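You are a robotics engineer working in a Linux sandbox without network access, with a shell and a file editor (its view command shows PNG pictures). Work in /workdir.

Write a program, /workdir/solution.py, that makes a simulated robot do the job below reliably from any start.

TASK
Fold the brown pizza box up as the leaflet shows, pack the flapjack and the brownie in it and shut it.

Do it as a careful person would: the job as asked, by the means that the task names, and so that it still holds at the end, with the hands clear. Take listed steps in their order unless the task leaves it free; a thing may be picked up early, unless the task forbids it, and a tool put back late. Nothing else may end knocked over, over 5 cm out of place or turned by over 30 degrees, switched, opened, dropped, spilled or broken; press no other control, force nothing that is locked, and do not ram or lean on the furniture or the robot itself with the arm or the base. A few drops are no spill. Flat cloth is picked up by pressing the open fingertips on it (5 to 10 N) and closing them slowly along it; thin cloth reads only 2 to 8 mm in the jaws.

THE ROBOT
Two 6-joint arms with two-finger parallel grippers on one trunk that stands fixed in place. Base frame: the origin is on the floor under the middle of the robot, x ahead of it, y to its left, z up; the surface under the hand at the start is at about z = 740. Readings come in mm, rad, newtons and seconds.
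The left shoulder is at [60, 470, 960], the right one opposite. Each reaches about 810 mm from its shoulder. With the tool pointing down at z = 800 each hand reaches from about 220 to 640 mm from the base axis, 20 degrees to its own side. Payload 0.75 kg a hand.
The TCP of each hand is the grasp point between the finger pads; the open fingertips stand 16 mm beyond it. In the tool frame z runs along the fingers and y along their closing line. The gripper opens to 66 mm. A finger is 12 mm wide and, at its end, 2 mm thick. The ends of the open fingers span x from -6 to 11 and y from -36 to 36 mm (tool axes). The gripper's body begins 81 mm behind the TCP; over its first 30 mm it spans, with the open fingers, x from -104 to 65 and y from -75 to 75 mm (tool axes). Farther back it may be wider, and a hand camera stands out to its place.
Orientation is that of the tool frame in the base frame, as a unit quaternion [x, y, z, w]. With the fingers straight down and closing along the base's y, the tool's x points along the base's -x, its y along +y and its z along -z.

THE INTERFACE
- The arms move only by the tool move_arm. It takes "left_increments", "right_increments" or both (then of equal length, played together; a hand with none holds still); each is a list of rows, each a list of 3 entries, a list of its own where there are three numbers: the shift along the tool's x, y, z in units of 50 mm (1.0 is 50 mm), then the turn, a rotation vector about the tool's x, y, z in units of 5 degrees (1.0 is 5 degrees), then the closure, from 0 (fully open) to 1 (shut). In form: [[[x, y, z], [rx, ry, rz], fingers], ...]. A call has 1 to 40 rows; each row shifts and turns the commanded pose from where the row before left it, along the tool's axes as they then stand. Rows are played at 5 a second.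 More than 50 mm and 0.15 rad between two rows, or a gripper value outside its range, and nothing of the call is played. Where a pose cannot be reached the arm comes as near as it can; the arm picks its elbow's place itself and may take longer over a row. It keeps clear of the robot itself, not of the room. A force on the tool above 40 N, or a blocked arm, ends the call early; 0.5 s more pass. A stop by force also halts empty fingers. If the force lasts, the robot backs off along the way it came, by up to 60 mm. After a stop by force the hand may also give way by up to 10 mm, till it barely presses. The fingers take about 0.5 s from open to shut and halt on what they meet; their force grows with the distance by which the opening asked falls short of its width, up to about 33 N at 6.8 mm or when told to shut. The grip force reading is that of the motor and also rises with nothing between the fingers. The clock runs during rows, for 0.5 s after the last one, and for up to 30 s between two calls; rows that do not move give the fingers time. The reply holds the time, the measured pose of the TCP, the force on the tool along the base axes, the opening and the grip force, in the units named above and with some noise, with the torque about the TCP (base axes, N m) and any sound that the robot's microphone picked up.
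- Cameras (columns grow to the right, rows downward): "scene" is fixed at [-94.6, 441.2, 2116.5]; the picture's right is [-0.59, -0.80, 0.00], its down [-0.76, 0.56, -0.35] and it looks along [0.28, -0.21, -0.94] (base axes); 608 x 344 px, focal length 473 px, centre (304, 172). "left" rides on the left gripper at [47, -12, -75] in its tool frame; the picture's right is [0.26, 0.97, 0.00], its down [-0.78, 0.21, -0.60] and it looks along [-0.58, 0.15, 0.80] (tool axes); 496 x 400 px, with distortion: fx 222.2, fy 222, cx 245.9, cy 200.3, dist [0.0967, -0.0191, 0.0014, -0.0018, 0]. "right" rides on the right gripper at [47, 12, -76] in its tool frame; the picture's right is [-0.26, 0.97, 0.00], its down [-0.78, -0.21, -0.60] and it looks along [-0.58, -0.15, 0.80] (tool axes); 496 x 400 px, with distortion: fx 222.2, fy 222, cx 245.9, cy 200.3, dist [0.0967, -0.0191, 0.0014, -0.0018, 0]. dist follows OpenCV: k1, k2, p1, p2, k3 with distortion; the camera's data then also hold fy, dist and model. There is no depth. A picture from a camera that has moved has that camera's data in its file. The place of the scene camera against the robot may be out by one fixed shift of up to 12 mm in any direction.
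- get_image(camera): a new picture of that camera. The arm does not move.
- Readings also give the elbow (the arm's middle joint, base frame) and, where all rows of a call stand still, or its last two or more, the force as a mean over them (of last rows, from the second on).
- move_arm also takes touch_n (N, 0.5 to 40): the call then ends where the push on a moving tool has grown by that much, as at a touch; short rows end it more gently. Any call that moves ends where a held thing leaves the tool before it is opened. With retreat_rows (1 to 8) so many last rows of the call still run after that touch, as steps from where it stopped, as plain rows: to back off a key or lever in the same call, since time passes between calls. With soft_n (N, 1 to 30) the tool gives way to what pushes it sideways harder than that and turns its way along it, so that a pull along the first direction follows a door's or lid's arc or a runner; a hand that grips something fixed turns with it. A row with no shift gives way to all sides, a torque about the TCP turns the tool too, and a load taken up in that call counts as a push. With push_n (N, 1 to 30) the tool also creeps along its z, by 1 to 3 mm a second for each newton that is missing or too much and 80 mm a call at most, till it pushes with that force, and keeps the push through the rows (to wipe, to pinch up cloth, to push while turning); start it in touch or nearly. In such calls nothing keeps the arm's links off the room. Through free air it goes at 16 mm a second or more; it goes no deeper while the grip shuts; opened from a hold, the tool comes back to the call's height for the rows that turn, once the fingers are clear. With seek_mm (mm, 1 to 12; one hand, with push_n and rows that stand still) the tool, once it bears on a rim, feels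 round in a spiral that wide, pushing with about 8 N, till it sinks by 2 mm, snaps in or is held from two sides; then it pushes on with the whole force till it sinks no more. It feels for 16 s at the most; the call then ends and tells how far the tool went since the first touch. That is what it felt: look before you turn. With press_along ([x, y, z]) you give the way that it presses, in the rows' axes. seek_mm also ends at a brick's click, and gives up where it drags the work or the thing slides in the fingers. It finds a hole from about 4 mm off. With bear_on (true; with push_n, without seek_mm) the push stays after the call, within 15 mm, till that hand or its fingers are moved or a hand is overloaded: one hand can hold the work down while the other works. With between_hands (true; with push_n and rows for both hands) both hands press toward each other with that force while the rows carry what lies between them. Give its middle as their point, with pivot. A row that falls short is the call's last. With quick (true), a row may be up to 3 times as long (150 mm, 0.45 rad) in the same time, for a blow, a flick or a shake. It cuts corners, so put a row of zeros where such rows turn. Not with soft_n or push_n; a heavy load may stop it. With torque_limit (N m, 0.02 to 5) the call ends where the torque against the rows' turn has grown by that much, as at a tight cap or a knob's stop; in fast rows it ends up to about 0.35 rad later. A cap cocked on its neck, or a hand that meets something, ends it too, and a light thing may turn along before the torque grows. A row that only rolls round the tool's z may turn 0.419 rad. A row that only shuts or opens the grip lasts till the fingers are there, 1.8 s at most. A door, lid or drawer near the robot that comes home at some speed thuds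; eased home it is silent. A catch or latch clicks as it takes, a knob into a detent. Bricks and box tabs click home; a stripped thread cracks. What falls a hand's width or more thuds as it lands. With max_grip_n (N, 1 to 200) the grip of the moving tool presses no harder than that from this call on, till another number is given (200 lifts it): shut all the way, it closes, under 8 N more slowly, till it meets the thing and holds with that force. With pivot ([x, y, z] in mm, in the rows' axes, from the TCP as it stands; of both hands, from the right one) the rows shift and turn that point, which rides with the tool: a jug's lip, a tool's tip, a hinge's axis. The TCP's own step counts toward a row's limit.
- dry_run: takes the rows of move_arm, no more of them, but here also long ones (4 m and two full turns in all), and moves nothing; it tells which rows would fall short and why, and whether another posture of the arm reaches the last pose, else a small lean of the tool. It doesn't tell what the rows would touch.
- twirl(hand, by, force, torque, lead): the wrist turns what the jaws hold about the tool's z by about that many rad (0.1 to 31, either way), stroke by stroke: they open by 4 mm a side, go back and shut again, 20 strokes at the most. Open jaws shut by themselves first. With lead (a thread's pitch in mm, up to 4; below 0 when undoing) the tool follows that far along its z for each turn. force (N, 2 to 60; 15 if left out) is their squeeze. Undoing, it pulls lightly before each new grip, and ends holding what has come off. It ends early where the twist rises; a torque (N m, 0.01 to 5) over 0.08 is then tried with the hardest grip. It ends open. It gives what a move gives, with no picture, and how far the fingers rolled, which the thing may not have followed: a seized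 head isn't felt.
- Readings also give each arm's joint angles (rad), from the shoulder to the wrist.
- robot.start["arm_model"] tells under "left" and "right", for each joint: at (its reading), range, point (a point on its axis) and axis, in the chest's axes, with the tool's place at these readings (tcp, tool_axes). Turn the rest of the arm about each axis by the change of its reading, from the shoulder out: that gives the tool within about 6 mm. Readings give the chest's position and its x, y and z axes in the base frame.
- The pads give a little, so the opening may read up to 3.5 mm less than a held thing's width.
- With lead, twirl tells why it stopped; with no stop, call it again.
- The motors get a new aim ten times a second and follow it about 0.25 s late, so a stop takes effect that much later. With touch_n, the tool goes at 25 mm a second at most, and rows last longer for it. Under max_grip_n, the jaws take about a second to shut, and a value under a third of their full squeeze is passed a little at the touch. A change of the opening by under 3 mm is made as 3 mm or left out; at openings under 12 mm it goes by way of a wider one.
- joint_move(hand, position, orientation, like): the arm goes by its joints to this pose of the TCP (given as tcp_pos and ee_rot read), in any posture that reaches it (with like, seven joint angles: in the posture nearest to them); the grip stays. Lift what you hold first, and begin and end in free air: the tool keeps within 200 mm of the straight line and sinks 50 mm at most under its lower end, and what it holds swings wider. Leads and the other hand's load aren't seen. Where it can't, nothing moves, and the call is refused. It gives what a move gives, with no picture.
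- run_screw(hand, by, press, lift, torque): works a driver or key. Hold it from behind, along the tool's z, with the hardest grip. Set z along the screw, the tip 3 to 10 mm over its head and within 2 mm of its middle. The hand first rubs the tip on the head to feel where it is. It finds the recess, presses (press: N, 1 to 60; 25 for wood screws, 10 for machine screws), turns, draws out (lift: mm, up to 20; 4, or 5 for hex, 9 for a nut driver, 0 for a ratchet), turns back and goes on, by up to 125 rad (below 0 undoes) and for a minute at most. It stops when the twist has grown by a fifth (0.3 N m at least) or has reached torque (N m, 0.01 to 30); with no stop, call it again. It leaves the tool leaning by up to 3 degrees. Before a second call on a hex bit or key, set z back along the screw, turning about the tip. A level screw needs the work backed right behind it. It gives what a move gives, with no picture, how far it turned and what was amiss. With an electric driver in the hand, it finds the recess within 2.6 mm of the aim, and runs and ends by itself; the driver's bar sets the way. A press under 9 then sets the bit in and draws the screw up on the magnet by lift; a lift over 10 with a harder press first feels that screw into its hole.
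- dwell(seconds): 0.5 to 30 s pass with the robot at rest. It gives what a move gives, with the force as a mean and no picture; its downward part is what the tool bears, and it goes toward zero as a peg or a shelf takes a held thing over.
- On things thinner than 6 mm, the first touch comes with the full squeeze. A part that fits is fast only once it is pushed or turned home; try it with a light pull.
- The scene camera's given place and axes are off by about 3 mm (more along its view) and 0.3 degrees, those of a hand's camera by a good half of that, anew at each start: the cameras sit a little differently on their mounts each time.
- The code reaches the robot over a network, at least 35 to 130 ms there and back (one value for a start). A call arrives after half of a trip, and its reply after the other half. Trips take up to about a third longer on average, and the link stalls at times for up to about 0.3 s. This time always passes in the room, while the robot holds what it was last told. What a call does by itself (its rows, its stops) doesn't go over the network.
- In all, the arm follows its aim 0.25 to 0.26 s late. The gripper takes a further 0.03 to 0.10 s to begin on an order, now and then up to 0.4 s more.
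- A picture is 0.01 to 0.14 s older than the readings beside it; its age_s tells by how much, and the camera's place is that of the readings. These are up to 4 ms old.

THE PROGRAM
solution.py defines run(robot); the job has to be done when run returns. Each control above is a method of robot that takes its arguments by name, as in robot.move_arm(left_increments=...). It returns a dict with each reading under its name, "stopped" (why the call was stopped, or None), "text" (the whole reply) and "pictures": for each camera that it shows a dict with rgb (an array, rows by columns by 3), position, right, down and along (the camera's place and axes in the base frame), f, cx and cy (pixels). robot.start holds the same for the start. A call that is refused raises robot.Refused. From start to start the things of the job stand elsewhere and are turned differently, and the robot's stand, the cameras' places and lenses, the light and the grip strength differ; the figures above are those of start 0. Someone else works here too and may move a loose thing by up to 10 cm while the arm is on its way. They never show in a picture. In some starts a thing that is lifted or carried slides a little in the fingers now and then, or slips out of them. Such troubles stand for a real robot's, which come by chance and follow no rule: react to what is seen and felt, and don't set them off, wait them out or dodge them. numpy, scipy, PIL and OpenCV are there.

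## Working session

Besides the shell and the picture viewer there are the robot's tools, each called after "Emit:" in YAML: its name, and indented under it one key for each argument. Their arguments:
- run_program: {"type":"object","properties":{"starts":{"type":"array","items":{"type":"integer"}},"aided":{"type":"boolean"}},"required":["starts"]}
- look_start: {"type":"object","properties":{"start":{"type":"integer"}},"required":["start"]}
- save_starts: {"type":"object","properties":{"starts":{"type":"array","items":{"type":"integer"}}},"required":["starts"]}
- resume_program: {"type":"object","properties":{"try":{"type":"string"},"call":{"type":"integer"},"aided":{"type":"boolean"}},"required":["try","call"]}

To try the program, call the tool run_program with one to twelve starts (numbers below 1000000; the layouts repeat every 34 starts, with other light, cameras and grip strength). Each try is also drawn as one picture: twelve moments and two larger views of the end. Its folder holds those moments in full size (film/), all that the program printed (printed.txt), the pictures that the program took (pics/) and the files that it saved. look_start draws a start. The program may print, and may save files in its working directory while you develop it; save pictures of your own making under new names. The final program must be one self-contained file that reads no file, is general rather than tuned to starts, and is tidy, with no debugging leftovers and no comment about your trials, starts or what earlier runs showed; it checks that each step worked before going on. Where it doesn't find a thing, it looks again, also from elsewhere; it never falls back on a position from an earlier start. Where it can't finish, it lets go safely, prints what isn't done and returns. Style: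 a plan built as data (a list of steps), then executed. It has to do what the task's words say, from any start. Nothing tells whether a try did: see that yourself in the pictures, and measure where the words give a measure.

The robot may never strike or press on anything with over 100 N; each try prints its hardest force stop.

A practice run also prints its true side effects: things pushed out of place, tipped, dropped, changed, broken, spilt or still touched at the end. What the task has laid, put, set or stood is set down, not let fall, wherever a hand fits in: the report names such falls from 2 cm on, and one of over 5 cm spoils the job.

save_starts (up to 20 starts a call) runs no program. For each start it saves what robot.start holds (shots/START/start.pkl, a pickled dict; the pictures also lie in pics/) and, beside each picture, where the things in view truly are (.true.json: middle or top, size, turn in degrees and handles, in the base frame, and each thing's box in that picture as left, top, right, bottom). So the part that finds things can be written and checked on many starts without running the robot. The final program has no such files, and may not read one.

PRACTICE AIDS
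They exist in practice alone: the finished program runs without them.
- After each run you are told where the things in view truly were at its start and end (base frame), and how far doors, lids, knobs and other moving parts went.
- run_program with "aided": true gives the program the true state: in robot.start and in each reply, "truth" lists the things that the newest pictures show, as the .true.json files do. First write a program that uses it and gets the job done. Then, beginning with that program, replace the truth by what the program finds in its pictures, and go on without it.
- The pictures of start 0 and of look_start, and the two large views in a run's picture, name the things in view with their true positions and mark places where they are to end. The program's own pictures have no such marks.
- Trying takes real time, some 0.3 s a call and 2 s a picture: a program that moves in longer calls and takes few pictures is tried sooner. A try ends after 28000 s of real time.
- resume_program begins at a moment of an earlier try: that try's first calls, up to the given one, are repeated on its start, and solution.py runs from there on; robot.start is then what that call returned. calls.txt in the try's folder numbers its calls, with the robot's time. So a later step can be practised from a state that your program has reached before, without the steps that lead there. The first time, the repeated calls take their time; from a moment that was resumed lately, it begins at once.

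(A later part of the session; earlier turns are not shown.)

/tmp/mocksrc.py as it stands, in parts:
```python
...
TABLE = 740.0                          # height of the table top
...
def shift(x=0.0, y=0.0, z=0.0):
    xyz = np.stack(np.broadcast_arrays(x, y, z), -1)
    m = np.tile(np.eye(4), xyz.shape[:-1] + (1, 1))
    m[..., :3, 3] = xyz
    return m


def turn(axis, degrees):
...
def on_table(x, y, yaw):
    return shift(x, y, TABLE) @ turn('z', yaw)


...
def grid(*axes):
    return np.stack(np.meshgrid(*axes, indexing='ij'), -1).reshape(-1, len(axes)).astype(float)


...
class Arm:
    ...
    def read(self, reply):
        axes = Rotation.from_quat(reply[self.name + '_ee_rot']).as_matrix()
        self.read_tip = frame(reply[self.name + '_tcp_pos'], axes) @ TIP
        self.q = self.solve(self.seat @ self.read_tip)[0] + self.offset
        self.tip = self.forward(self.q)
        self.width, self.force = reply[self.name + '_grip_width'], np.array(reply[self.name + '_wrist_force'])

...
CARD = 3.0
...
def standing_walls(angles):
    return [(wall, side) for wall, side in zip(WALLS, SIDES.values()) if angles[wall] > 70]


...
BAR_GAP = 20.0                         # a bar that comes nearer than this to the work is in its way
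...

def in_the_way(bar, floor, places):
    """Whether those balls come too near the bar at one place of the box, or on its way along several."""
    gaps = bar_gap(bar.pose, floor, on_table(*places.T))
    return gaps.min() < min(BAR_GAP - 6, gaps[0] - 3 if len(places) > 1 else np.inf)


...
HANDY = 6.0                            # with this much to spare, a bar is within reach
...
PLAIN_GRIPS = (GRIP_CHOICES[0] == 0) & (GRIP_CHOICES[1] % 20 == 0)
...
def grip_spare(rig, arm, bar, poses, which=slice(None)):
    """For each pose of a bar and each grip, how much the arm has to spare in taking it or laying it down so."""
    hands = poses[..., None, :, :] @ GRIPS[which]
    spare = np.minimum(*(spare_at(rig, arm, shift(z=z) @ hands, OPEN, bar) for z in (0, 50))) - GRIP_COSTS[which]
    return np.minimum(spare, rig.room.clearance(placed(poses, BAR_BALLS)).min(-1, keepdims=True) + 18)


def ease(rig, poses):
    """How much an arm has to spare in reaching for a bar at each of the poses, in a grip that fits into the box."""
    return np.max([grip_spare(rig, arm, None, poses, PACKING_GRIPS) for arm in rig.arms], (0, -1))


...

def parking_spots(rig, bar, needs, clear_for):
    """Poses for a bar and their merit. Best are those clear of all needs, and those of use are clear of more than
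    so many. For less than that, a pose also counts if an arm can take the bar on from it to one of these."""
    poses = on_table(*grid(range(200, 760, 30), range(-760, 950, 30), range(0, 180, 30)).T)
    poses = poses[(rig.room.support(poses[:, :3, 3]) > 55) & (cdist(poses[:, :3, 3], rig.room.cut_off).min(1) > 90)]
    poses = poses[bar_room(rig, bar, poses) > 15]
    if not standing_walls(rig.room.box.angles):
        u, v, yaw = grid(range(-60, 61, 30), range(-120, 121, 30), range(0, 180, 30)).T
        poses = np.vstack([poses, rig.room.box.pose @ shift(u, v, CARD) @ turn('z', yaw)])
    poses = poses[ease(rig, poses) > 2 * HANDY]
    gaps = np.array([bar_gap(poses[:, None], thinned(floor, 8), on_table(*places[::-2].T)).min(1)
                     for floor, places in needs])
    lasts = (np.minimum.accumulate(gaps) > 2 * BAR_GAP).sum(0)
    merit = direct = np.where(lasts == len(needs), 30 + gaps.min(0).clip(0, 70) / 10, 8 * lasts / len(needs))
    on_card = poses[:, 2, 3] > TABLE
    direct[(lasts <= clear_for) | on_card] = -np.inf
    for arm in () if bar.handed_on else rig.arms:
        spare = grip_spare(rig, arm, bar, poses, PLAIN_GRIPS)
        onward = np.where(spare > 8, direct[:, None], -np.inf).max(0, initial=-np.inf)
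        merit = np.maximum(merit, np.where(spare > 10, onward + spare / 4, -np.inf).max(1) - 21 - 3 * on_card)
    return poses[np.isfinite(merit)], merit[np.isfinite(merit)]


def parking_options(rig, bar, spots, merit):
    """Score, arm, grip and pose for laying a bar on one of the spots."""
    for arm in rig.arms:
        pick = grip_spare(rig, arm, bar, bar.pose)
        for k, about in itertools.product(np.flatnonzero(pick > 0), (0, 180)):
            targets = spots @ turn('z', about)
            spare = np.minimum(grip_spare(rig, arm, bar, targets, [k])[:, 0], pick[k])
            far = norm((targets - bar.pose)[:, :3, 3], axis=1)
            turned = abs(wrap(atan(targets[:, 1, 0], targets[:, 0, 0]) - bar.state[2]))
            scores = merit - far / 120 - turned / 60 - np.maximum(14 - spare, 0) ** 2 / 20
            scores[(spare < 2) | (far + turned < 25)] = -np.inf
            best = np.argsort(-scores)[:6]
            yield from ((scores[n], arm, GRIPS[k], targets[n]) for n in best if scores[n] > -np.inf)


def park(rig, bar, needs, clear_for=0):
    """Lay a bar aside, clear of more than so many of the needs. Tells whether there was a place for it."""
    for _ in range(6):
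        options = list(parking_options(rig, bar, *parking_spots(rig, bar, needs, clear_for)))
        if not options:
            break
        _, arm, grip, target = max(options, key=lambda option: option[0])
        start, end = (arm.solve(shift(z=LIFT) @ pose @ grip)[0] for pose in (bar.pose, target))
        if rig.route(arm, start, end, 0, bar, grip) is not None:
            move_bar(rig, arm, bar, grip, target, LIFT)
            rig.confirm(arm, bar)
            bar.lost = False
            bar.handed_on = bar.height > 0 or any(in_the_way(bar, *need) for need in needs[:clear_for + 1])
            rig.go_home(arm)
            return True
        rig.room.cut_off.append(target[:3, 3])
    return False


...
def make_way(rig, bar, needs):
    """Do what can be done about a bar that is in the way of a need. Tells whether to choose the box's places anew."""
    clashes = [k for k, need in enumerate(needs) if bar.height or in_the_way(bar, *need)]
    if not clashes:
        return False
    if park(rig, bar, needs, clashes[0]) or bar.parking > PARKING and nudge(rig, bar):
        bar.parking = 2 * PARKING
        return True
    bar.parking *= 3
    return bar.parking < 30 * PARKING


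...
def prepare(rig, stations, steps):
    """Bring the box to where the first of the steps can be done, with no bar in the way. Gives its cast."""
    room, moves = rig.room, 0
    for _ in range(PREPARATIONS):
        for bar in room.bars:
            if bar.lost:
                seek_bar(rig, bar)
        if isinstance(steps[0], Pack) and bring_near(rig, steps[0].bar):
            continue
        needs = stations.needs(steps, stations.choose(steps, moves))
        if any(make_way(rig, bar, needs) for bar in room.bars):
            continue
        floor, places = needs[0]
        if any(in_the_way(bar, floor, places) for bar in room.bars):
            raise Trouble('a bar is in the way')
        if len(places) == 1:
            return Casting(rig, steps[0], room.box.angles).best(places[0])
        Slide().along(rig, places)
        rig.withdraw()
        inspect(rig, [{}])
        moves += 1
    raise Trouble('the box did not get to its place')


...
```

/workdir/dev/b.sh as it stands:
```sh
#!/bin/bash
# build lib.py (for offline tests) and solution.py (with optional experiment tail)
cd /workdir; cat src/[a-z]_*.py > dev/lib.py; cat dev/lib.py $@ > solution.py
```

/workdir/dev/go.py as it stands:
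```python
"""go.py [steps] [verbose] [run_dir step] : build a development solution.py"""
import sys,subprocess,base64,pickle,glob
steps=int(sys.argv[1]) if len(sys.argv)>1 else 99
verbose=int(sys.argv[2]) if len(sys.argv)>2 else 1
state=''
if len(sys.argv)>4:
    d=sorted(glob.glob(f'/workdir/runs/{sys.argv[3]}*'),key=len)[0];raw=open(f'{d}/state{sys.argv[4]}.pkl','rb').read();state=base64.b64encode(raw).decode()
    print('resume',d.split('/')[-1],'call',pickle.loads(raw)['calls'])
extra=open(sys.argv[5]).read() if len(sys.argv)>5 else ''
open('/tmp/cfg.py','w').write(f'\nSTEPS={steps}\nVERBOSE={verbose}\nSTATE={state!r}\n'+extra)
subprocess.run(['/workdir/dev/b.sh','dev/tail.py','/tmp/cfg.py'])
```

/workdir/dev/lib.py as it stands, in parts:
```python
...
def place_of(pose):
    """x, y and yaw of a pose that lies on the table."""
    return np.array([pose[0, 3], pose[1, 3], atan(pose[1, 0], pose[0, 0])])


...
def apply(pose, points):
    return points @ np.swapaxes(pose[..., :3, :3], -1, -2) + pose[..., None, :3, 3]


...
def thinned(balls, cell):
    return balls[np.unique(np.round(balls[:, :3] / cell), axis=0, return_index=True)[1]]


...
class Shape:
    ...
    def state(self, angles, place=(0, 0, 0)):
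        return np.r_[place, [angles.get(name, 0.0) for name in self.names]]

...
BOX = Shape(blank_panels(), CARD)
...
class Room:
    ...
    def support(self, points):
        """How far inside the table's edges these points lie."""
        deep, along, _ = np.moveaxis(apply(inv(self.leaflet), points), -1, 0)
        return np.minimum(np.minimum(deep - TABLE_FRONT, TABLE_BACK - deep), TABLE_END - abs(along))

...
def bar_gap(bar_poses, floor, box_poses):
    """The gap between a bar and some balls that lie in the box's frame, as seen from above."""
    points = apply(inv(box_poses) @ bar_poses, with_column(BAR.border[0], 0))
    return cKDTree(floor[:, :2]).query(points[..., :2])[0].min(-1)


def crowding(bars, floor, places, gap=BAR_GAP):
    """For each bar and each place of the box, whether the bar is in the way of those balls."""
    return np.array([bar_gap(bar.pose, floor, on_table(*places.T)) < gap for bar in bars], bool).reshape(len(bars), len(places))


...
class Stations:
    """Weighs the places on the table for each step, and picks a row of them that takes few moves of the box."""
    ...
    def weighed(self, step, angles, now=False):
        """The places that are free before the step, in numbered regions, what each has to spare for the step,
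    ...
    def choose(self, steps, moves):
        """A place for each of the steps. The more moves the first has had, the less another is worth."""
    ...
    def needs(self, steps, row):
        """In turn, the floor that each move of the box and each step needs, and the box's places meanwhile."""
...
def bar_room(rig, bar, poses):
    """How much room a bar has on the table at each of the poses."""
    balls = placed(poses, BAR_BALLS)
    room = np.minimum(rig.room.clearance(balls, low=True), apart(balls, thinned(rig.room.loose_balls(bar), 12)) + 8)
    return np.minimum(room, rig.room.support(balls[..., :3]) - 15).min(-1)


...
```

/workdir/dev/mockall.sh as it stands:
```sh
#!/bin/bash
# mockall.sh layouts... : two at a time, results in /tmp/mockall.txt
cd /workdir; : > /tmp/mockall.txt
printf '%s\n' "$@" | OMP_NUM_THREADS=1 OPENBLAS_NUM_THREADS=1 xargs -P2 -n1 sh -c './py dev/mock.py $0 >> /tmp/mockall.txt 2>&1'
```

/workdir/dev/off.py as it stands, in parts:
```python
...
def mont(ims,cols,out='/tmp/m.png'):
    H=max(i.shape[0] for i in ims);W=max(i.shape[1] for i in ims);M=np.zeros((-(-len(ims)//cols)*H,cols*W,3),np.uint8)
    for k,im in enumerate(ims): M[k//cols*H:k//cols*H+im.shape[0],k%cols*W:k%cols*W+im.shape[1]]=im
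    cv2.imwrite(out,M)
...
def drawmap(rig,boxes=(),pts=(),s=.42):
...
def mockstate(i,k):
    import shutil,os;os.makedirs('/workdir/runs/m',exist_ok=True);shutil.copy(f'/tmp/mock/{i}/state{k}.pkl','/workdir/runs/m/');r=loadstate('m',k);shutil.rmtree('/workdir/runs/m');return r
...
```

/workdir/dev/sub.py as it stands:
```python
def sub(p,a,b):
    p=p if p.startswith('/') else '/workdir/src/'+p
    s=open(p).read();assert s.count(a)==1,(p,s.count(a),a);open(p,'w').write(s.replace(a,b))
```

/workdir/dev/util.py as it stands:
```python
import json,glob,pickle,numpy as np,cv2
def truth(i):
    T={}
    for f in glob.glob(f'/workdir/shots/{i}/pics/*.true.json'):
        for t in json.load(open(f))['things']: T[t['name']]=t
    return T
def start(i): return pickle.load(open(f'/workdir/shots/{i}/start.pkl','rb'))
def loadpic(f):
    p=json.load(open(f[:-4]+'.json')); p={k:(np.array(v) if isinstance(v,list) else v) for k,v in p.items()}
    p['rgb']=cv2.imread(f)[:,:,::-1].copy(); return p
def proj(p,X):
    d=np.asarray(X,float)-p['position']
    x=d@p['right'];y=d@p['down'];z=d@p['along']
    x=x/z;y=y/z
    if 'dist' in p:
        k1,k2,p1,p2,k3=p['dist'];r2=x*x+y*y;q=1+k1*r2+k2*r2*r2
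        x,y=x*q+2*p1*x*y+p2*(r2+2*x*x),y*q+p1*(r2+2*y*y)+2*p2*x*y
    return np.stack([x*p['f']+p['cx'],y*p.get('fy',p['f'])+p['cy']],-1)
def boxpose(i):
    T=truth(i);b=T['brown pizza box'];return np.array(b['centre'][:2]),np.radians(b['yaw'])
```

View /tmp/m.png

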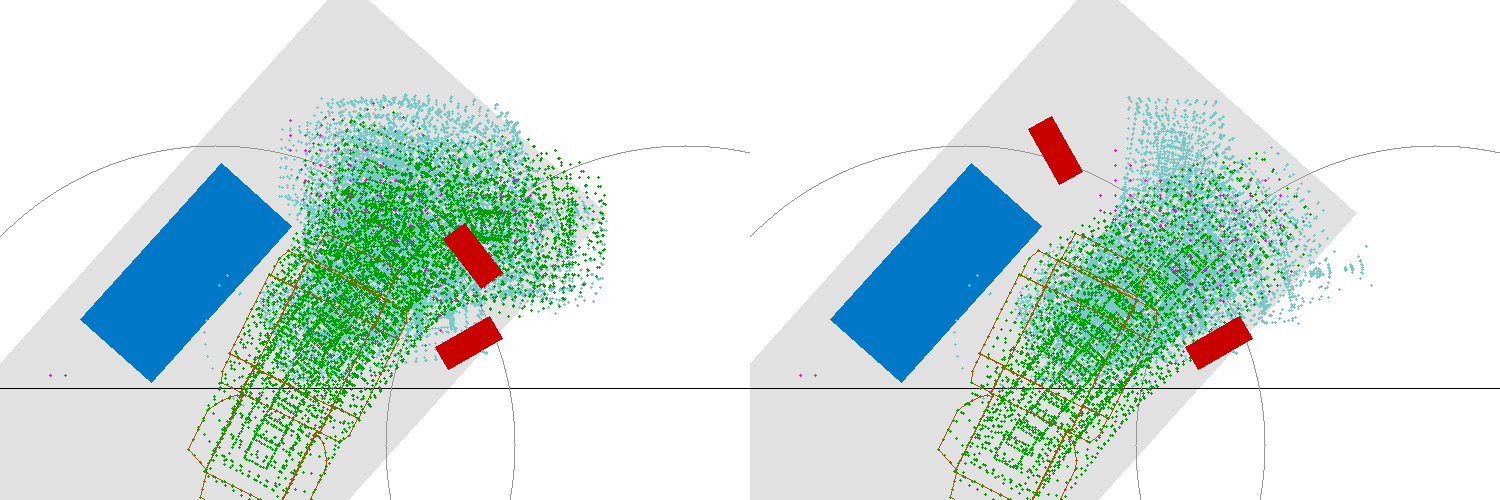

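```bash
cd /workdir; cat > /tmp/t.py <<'E'
from sub import sub
sub('k_bars.py','''    lasts = (np.minimum.accumulate(gaps) > 2 * BAR_GAP).sum(0)
    merit = direct = np.where(lasts == len(needs), 30 + gaps.min(0).clip(0, 70) / 10, 8 * lasts / len(needs))
''','''    lasts = (np.minimum.accumulate(gaps) > BAR_GAP + 6).sum(0)
    roomy = gaps[:clear_for + 1].min(0).clip(0, 45) / 4 + gaps.min(0).clip(0, 60) / 6
    merit = direct = np.where(lasts == len(needs), 16, 8 * lasts / len(needs) - 11) + roomy
''')
E
./py /tmp/t.py; python3 dev/go.py 99 1; cp solution.py /tmp/mocksrc.py; SRC=/tmp/mocksrc.py timeout 570 dev/mockall.sh 9 7 8 10 11 13 15 21; grep -v "^[a-z]" /tmp/mockall.txt; grep -E "park|slide|nudge|TROUBLE" /tmp/mock/9/log.txt | cut -c1-120 | head -30
```

```text
9 FAIL cpu 74 robot 141s calls 66 slide 1 park 2 nudge 0 TROUBLE 4
     [53 124s]   TROUBLE in prepare: a bar is in the way 
7 done cpu 92 robot 1129s calls 407 slide 8 park 2 nudge 0 TROUBLE 0
8 done cpu 92 robot 1194s calls 422 slide 10 park 2 nudge 1 TROUBLE 0
10 done cpu 88 robot 1119s calls 392 slide 5 park 3 nudge 0 TROUBLE 0
11 done cpu 99 robot 1131s calls 398 slide 6 park 3 nudge 1 TROUBLE 0
13 done cpu 97 robot 1107s calls 384 slide 5 park 2 nudge 2 TROUBLE 0
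15 done cpu 92 robot 1164s calls 410 slide 8 park 2 nudge 1 TROUBLE 0
21 done cpu 83 robot 1040s calls 370 slide 5 park 1 nudge 2 TROUBLE 0
[2 6s]   cannot-park [ 265.  -37. -150.] False 
[2 6s]   cannot-park [ 265.  -37. -150.] False 
[2 6s]   cannot-park [ 265.  -37. -150.] False 
[2 6s]   cannot-park [ 265.  -37. -150.] False 
[13 27s]   park at [ 500. -190. -120.] False 
[13 27s]   cannot-park [ 265.  -37. -150.] False 
[13 27s]   cannot-park [ 500. -190. -120.] False 
[13 27s]   cannot-park [ 265.  -37. -150.] False 
[24 49s]   park at [ 590. -130.  -30.] False 
[24 49s]   cannot-park [ 265.  -37. -150.] False 
[24 49s]   slide [258. 273.  63.] -> [380. 150.  55.]
[32 70s]   cannot-park [ 265.  -37. -150.] False 
[53 124s]   cannot-park [ 265.  -37. -150.] False 
[53 124s]   TROUBLE in prepare: a bar is in the way 
[56 128s]   cannot-park [ 265.  -37. -150.] False 
[56 128s]   TROUBLE in prepare: a bar is in the way 
[59 132s]   cannot-park [ 265.  -37. -150.] False 
[59 132s]   TROUBLE in prepare: a bar is in the way 
[62 137s]   cannot-park [ 265.  -37. -150.] False 
[62 137s]   TROUBLE in prepare: a bar is in the way 
```

```bash
cd /workdir; cat > /tmp/t.py <<'E'
from sub import sub
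sub('k_bars.py','''    poses = on_table(*grid(range(200, 760, 30)''','''    poses = on_table(*grid(range(200, 820, 30)''')
sub('k_bars.py','''    poses = poses[ease(rig, poses) > 2 * HANDY]
''','''    spares = np.array([grip_spare(rig, arm, bar, poses, PLAIN_GRIPS) for arm in rig.arms])
    reached = spares.max((0, 2)) > 8
    poses, spares = poses[reached], spares[:, reached]
''')
sub('k_bars.py','''    merit = direct = np.where(lasts == len(needs), 16, 8 * lasts / len(needs) - 11) + roomy
''','''    awkward = ease(rig, poses) < 2 * HANDY
    merit = direct = np.where(lasts == len(needs), 16, 8 * lasts / len(needs) - 11) + roomy - 16 * awkward
''')
sub('k_bars.py','''    for arm in () if bar.handed_on else rig.arms:
        spare = grip_spare(rig, arm, bar, poses, PLAIN_GRIPS)
''','''    for spare in () if bar.handed_on else spares:
''')
E
./py /tmp/t.py; python3 dev/go.py 99 1; cp solution.py /tmp/mocksrc.py; SRC=/tmp/mocksrc.py timeout 570 dev/mockall.sh 9 7 8 10 11 13 15 21; grep -v "^[a-z]" /tmp/mockall.txt; grep -E "park|slide|nudge|TROUBLE" /tmp/mock/9/log.txt | cut -c1-120 | head -30
```

```text
9 FAIL cpu 74 robot 141s calls 66 slide 1 park 2 nudge 0 TROUBLE 4
     [53 124s]   TROUBLE in prepare: a bar is in the way 
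7 done cpu 88 robot 1129s calls 407 slide 8 park 2 nudge 0 TROUBLE 0
8 done cpu 90 robot 1194s calls 422 slide 10 park 2 nudge 1 TROUBLE 0
10 done cpu 86 robot 1119s calls 392 slide 5 park 3 nudge 0 TROUBLE 0
11 done cpu 104 robot 1131s calls 398 slide 6 park 3 nudge 1 TROUBLE 0
13 done cpu 109 robot 1107s calls 384 slide 5 park 2 nudge 2 TROUBLE 0
15 done cpu 104 robot 1164s calls 410 slide 8 park 2 nudge 1 TROUBLE 0
21 done cpu 92 robot 1040s calls 370 slide 5 park 1 nudge 2 TROUBLE 0
[2 6s]   cannot-park [ 265.  -37. -150.] False 
[2 6s]   cannot-park [ 265.  -37. -150.] False 
[2 6s]   cannot-park [ 265.  -37. -150.] False 
[2 6s]   cannot-park [ 265.  -37. -150.] False 
[13 27s]   park at [ 500. -190. -120.] False 
[13 27s]   cannot-park [ 265.  -37. -150.] False 
[13 27s]   cannot-park [ 500. -190. -120.] False 
[24 49s]   park at [ 620. -100.  150.] False 
[24 49s]   cannot-park [ 500. -190. -120.] False 
[24 49s]   cannot-park [ 500. -190. -120.] False 
[24 49s]   slide [258. 273.  63.] -> [380. 150.  55.]
[32 70s]   cannot-park [ 500. -190. -120.] False 
[53 124s]   cannot-park [ 500. -190. -120.] False 
[53 124s]   TROUBLE in prepare: a bar is in the way 
[56 128s]   cannot-park [ 500. -190. -120.] False 
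[56 128s]   TROUBLE in prepare: a bar is in the way 
[59 133s]   cannot-park [ 500. -190. -120.] False 
[59 133s]   TROUBLE in prepare: a bar is in the way 
[62 137s]   cannot-park [ 500. -190. -120.] False 
[62 137s]   TROUBLE in prepare: a bar is in the way 
```

```bash
cd /workdir; dev/b.sh; cat > /tmp/t.py <<'E'
from off import *
rig,plan=mockstate(9,0)
st=Stations(rig);ims=[]
row=st.choose(plan,0);needs=st.needs(plan,row)
bar=b=rig.room.bars[0]
poses = on_table(*grid(range(200, 820, 30), range(-760, 950, 30), range(0, 180, 30)).T)
poses=poses[rig.room.support(poses[:,:3,3])>55];poses=poses[bar_room(rig,b,poses)>15]
spares = np.array([grip_spare(rig, arm, bar, poses, PLAIN_GRIPS) for arm in rig.arms])
gaps = np.array([bar_gap(poses[:, None], thinned(floor, 8), on_table(*places[::-2].T)).min(1) for floor, places in needs])
lasts = (np.minimum.accumulate(gaps) > BAR_GAP + 6).sum(0)
for p,s,l,g in zip(poses,spares.max((0,2)),lasts,gaps.T):
    if l>2 and s>-10 and p[1,3]<600: print(place_of(p),round(s),l,len(needs),g.min().round(),g.argmin())
E
./py /tmp/t.py
```

```text
[680. 350.  60.] -5 12 21 4.0 12
[680. 350.  90.] 7 12 21 2.0 12
[710. 320.  60.] -3 12 21 1.0 12
[710. 350.  60.] 2 12 21 4.0 12
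[740. 320.  60.] -10 12 21 2.0 12
[770. 290.  60.] -1 12 21 3.0 12
```

```bash
cd /workdir; cat > /tmp/t.py <<'E'
from sub import sub
s=open('src/k_bars.py').read()
a=s.index('def parking_spots');b=s.index('def parking_options')
s=s[:a]+'''def hindrance(clashes):
    """How bad it is to be in the way of these needs: the sooner the worse."""
    return np.r_[100, .85 ** np.arange(1, len(clashes))] @ clashes


def bar_hindrance(bar, needs):
    return hindrance([bar.height > 0 or in_the_way(bar, *need) for need in needs])


def parking_spots(rig, bar, needs, most):
    """Poses for a bar and their merit. Best are those clear of all needs; of use are those that hinder less than
    so much, and those from which an arm can take the bar on to one of these."""
    room = rig.room
    poses = on_table(*grid(range(200, 790, 30), range(-760, 950, 30), range(0, 180, 30)).T)
    poses = poses[(room.support(poses[:, :3, 3]) > 55) & (cdist(poses[:, :3, 3], room.cut_off).min(1) > 90)]
    poses = poses[bar_room(rig, bar, poses) > 15]
    if not standing_walls(room.box.angles):
        u, v, yaw = grid(range(-60, 61, 30), range(-120, 121, 30), range(0, 180, 30)).T
        poses = np.vstack([poses, room.box.pose @ shift(u, v, CARD) @ turn('z', yaw)])
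    poses = poses[ease(rig, poses) > 2 * HANDY]
    gaps = np.array([bar_gap(poses[:, None], thinned(floor, 8), on_table(*places[::-2].T)).min(1)
                     for floor, places in needs])
    hinders, on_card = hindrance(gaps < BAR_GAP + 6), poses[:, 2, 3] > TABLE
    merit = np.where(hinders > 0, gaps[0].clip(0, 45) / 9 - 3 * hinders, 24 + gaps.min(0).clip(0, 65) / 5)
    merit = direct = np.where((hinders <= most) & ~on_card, merit, -np.inf)
    for arm in () if bar.handed_on else rig.arms:
        spare = grip_spare(rig, arm, bar, poses, PLAIN_GRIPS)
        onward = np.where(spare > 8, direct[:, None], -np.inf).max(0, initial=-np.inf)
        merit = np.maximum(merit, np.where(spare > 10, onward + spare / 4, -np.inf).max(1) - 14 - 3 * on_card)
    return poses[np.isfinite(merit)], merit[np.isfinite(merit)]


'''+s[b:]
open('src/k_bars.py','w').write(s)
sub('k_bars.py','''def park(rig, bar, needs, clear_for=0):
    """Lay a bar aside, clear of more than so many of the needs. Tells whether there was a place for it."""
''','''def park(rig, bar, needs, most=0):
    """Lay a bar aside, where it hinders the needs by so much at the most. Tells whether there was a place for it."""
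''')
sub('k_bars.py','parking_spots(rig, bar, needs, clear_for)))','parking_spots(rig, bar, needs, most)))')
sub('k_bars.py','''            bar.lost = False
            bar.handed_on = bar.height > 0 or any(in_the_way(bar, *need) for need in needs[:clear_for + 1])
''','''            bar.lost, bar.handed_on = False, bar_hindrance(bar, needs) > most
''')
sub('k_bars.py','''    clashes = [k for k, need in enumerate(needs) if bar.height or in_the_way(bar, *need)]
    if not clashes:
        return False
    if park(rig, bar, needs, clashes[0]) or''','''    hinders = bar_hindrance(bar, needs)
    if not hinders:
        return False
    if park(rig, bar, needs, hinders / 2) or''')
E
./py /tmp/t.py; python3 dev/go.py 99 1; cp solution.py /tmp/mocksrc.py; SRC=/tmp/mocksrc.py timeout 570 dev/mockall.sh 9 7 8 10 11 13 15 21; grep -v "^[a-z]" /tmp/mockall.txt; grep -E "park|slide|nudge|TROUBLE|==" /tmp/mock/9/log.txt | cut -c1-120 | head -60
```

```text
9 FAIL cpu 74 robot 159s calls 77 slide 1 park 3 nudge 0 TROUBLE 4
     [64 143s]   TROUBLE in prepare: a bar is in the way 
7 done cpu 97 robot 1129s calls 407 slide 8 park 2 nudge 0 TROUBLE 0
8 done cpu 95 robot 1194s calls 422 slide 10 park 2 nudge 1 TROUBLE 0
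10 done cpu 86 robot 1119s calls 392 slide 5 park 3 nudge 0 TROUBLE 0
11 done cpu 90 robot 1131s calls 398 slide 6 park 3 nudge 1 TROUBLE 0
13 done cpu 88 robot 1107s calls 384 slide 5 park 2 nudge 2 TROUBLE 0
15 done cpu 81 robot 1164s calls 410 slide 8 park 2 nudge 1 TROUBLE 0
21 done cpu 74 robot 1040s calls 370 slide 5 park 1 nudge 2 TROUBLE 0
[2 6s] == 0 fold up the right wall
[13 26s]   park at [ 320.   20. -120.] True 
[24 48s]   park at [ 650.  320. -120.] False 
[35 68s]   park at [ 560. -160.  -30.] False 
[35 68s]   cannot-park [ 650.  320. -120.] False 
[35 68s]   cannot-park [ 650.  320. -120.] False 
[35 68s]   cannot-park [ 650.  320. -120.] False 
[35 68s]   slide [258. 273.  63.] -> [380. 150.  55.]
[43 89s]   cannot-park [ 650.  320. -120.] False 
[64 143s] == 1 fold up the left wall
[64 143s]   cannot-park [ 650.  320. -120.] False 
[64 143s]   TROUBLE in prepare: a bar is in the way 
[67 147s]   cannot-park [ 650.  320. -120.] False 
[67 147s]   TROUBLE in prepare: a bar is in the way 
[70 151s]   cannot-park [ 650.  320. -120.] False 
[70 151s]   TROUBLE in prepare: a bar is in the way 
[73 155s]   cannot-park [ 650.  320. -120.] False 
[73 155s]   TROUBLE in prepare: a bar is in the way 
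```

```bash
cd /workdir; dev/b.sh; cat > /tmp/t.py <<'E'
from off import *
rig,plan=mockstate(9,1)
st=Stations(rig);ims=[]
print([b.parking for b in rig.room.bars])
row=st.choose(plan,0);needs=st.needs(plan,row)
print([tuple(map(int,p)) for n,p in enumerate(row) if n==0 or not np.allclose(p,row[n-1])],[n for n,p in enumerate(row) if n==0 or not np.allclose(p,row[n-1])])
print(needs[0][1][::3])
for b in rig.room.bars: print([n for n,need in enumerate(needs) if in_the_way(b,*need)])
pts=[(apply(on_table(*p),f[:,:3]),(0,160,0)) for f,pl in needs[:2] for p in pl[::3]]
ims.append(drawmap(rig,pts=pts,boxes=[(BOX.state(rig.room.box.angles,row[0]),(255,0,0))],s=.5))
regions,spare,floor=st.weighed(plan[0],rig.room.box.angles)
ok=np.flatnonzero(spare>=2);cr=crowding(rig.room.bars,floor,st.places[ok],30)
print(len(ok));print([(st.places[k].astype(int).tolist(),int(spare[k]),c.astype(int).tolist()) for k,c in zip(ok,cr.T)][:60])
mont(ims,1)
E
./py /tmp/t.py
```

```text
[972.0, 12.0]
[(480, 60, 141), (380, 90, 29), (380, -30, 5), (640, 120, 93), (320, 30, 5)] [0, 2, 5, 7, 10]
[[377.6 150.7  53.6]
 [413.2 150.5  59.6]
 [448.8 150.4  65.6]
 [484.4 150.2  71.6]
 [520.  150.   77.6]
 [537.1 124.3  84.4]
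 [554.3  98.6  91.3]
 [560.   90.  100. ]
 [560.   90.  109.6]
 [540.   75.  117.6]
 [520.   60.  125.6]
 [500.   60.  133.6]
 [480.   60.  141.6]]
[]
[0]
97
[([400, 0, 141], 3, [0, 1]), ([440, -90, -10], 4, [0, 1]), ([440, -30, 21], 5, [0, 1]), ([440, -30, 29], 6, [0, 1]), ([440, 0, 21], 4, [0, 1]), ([440, 30, 141], 4, [0, 1]), ([460, -120, -18], 6, [0, 1]), ([460, -90, -18], 6, [0, 1]), ([460, -90, -10], 8, [0, 1]), ([460, -90, -2], 7, [0, 1]), ([460, -60, -18], 3, [1, 1]), ([460, -60, 21], 6, [0, 1]), ([460, -30, -26], 5, [1, 1]), ([460, -30, 21], 7, [0, 1]), ([460, -30, 29], 7, [0, 1]), ([460, -30, 37], 6, [0, 1]), ([460, 0, -34], 2, [1, 0]), ([460, 0, 29], 6, [0, 1]), ([460, 30, 141], 4, [0, 1]), ([460, 60, 141], 4, [0, 1]), ([460, 90, 141], 2, [0, 0]), ([480, -120, -10], 3, [0, 1]), ([480, -90, -26], 3, [0, 1]), ([480, -90, -18], 7, [0, 1]), ([480, -90, -10], 9, [0, 1]), ([480, -90, -2], 11, [0, 1]), ([480, -90, 5], 5, [0, 1]), ([480, -90, 13], 3, [0, 1]), ([480, -60, -26], 6, [1, 1]), ([480, -60, -18], 7, [1, 1]), ([480, -60, 13], 2, [0, 1]), ([480, -60, 21], 7, [0, 1]), ([480, -60, 29], 7, [0, 1]), ([480, -60, 37], 5, [0, 1]), ([480, -60, 45], 3, [0, 1]), ([480, -30, -34], 2, [1, 1]), ([480, -30, -26], 6, [1, 1]), ([480, -30, 21], 6, [0, 1]), ([480, -30, 29], 7, [0, 1]), ([480, -30, 37], 6, [0, 1]), ([480, -30, 45], 6, [0, 1]), ([480, 0, -34], 6, [1, 1]), ([480, 0, 29], 7, [0, 1]), ([480, 0, 37], 6, [0, 1]), ([480, 30, 141], 3, [0, 1]), ([480, 60, 133], 2, [0, 1]), ([480, 60, 141], 6, [0, 0]), ([500, -90, -18], 2, [1, 1]), ([500, -90, -10], 5, [0, 1]), ([500, -90, 13], 2, [0, 1]), ([500, -90, 21], 6, [0, 1]), ([500, -90, 29], 2, [0, 1]), ([500, -60, -26], 7, [1, 1]), ([500, -60, -18], 7, [1, 1]), ([500, -60, 21], 8, [0, 1]), ([500, -60, 29], 4, [0, 1]), ([500, -60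, 37], 3, [0, 1]), ([500, -60, 45], 6, [0, 1]), ([500, -60, 53], 6, [0, 1]), ([500, -30, -34], 6, [1, 1])]
```

View /tmp/m.png

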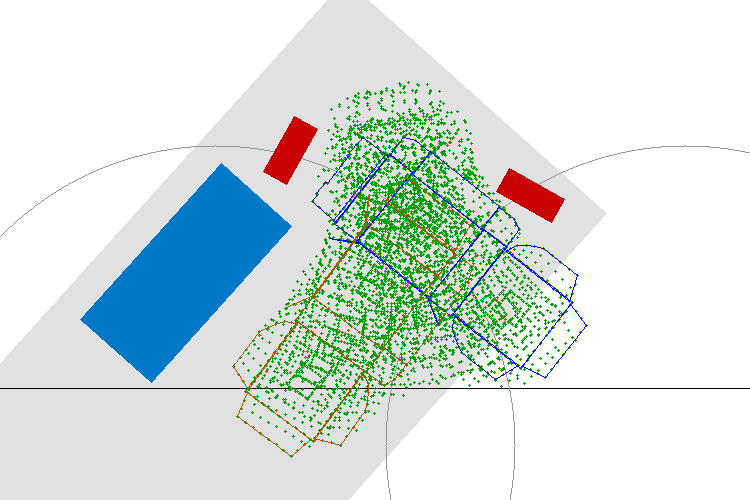

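```bash
cd /workdir; cat > /tmp/t.py <<'E'
from sub import sub
sub('h_plan.py','''def in_the_way(bar, floor, places):''','''def in_the_way(bar, floor, places, least=BAR_GAP - 6):''')
sub('h_plan.py','''min(BAR_GAP - 6, gaps[0] - 3''','''min(least, gaps[0] - 3''')
sub('l_run.py','''in_the_way(bar, floor, places) for''','''in_the_way(bar, floor, places, 4) for''')
E
./py /tmp/t.py; python3 dev/go.py 99 1; cp solution.py /tmp/mocksrc.py; SRC=/tmp/mocksrc.py timeout 570 dev/mockall.sh 9 0 2 3 5 6 12 14; grep -v "^[a-z]" /tmp/mockall.txt; grep -E "park|slide|nudge|TROUBLE|==" /tmp/mock/9/log.txt | cut -c1-120 | head -60
```

```text
9 done cpu 96 robot 1077s calls 402 slide 7 park 3 nudge 0 TROUBLE 0
0 done cpu 106 robot 1054s calls 385 slide 6 park 2 nudge 0 TROUBLE 0
3 done cpu 142 robot 961s calls 348 slide 3 park 1 nudge 1 TROUBLE 0
2 done cpu 157 robot 997s calls 366 slide 4 park 2 nudge 0 TROUBLE 0
6 done cpu 109 robot 1014s calls 368 slide 5 park 1 nudge 0 TROUBLE 0
5 done cpu 140 robot 1053s calls 378 slide 5 park 2 nudge 0 TROUBLE 0
12 done cpu 87 robot 1023s calls 374 slide 6 park 1 nudge 0 TROUBLE 0
14 done cpu 100 robot 1081s calls 390 slide 5 park 3 nudge 0 TROUBLE 0
[2 6s] == 0 fold up the right wall
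[13 26s]   park at [ 320.   20. -120.] True 
[24 48s]   park at [ 650.  320. -120.] False 
[35 68s]   park at [ 560. -160.  -30.] False 
[35 68s]   cannot-park [ 650.  320. -120.] False 
[35 68s]   cannot-park [ 650.  320. -120.] False 
[35 68s]   cannot-park [ 650.  320. -120.] False 
[35 68s]   slide [258. 273.  63.] -> [380. 150.  55.]
[43 89s]   cannot-park [ 650.  320. -120.] False 
[64 143s] == 1 fold up the left wall
[64 143s]   cannot-park [ 650.  320. -120.] False 
[64 143s]   slide [378. 151.  54.] -> [400.  60. 151.]
[95 236s] == 2 fold in the right front ear
[114 292s] == 3 fold in the left front ear
[114 292s]   slide [402.  63. 151.] -> [380.  90.  31.]
[143 376s] == 4 fold in the right back ear
[162 429s] == 5 fold in the left back ear
[181 486s] == 6 fold up the front wall
[181 486s]   slide [381.  91.  31.] -> [380. -30.   7.]
[212 564s] == 7 roll the inner wall over and lock it
[235 636s] == 8 fold up the right wing
[235 636s]   slide [377. -36.   9.] -> [640.  90.  87.]
[265 716s] == 9 fold up the left wing
[286 779s] == 10 fold up the flap
[307 835s] == 11 raise the lid
[307 835s]   slide [640.  98.  88.] -> [320.  30.   7.]
[334 907s] == 12 pack the flapjack
[351 949s] == 13 pack the brownie
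[368 983s] == 14 shut the lid
[368 983s]   slide [321.  28.   9.] -> [340.   0.  15.]
```

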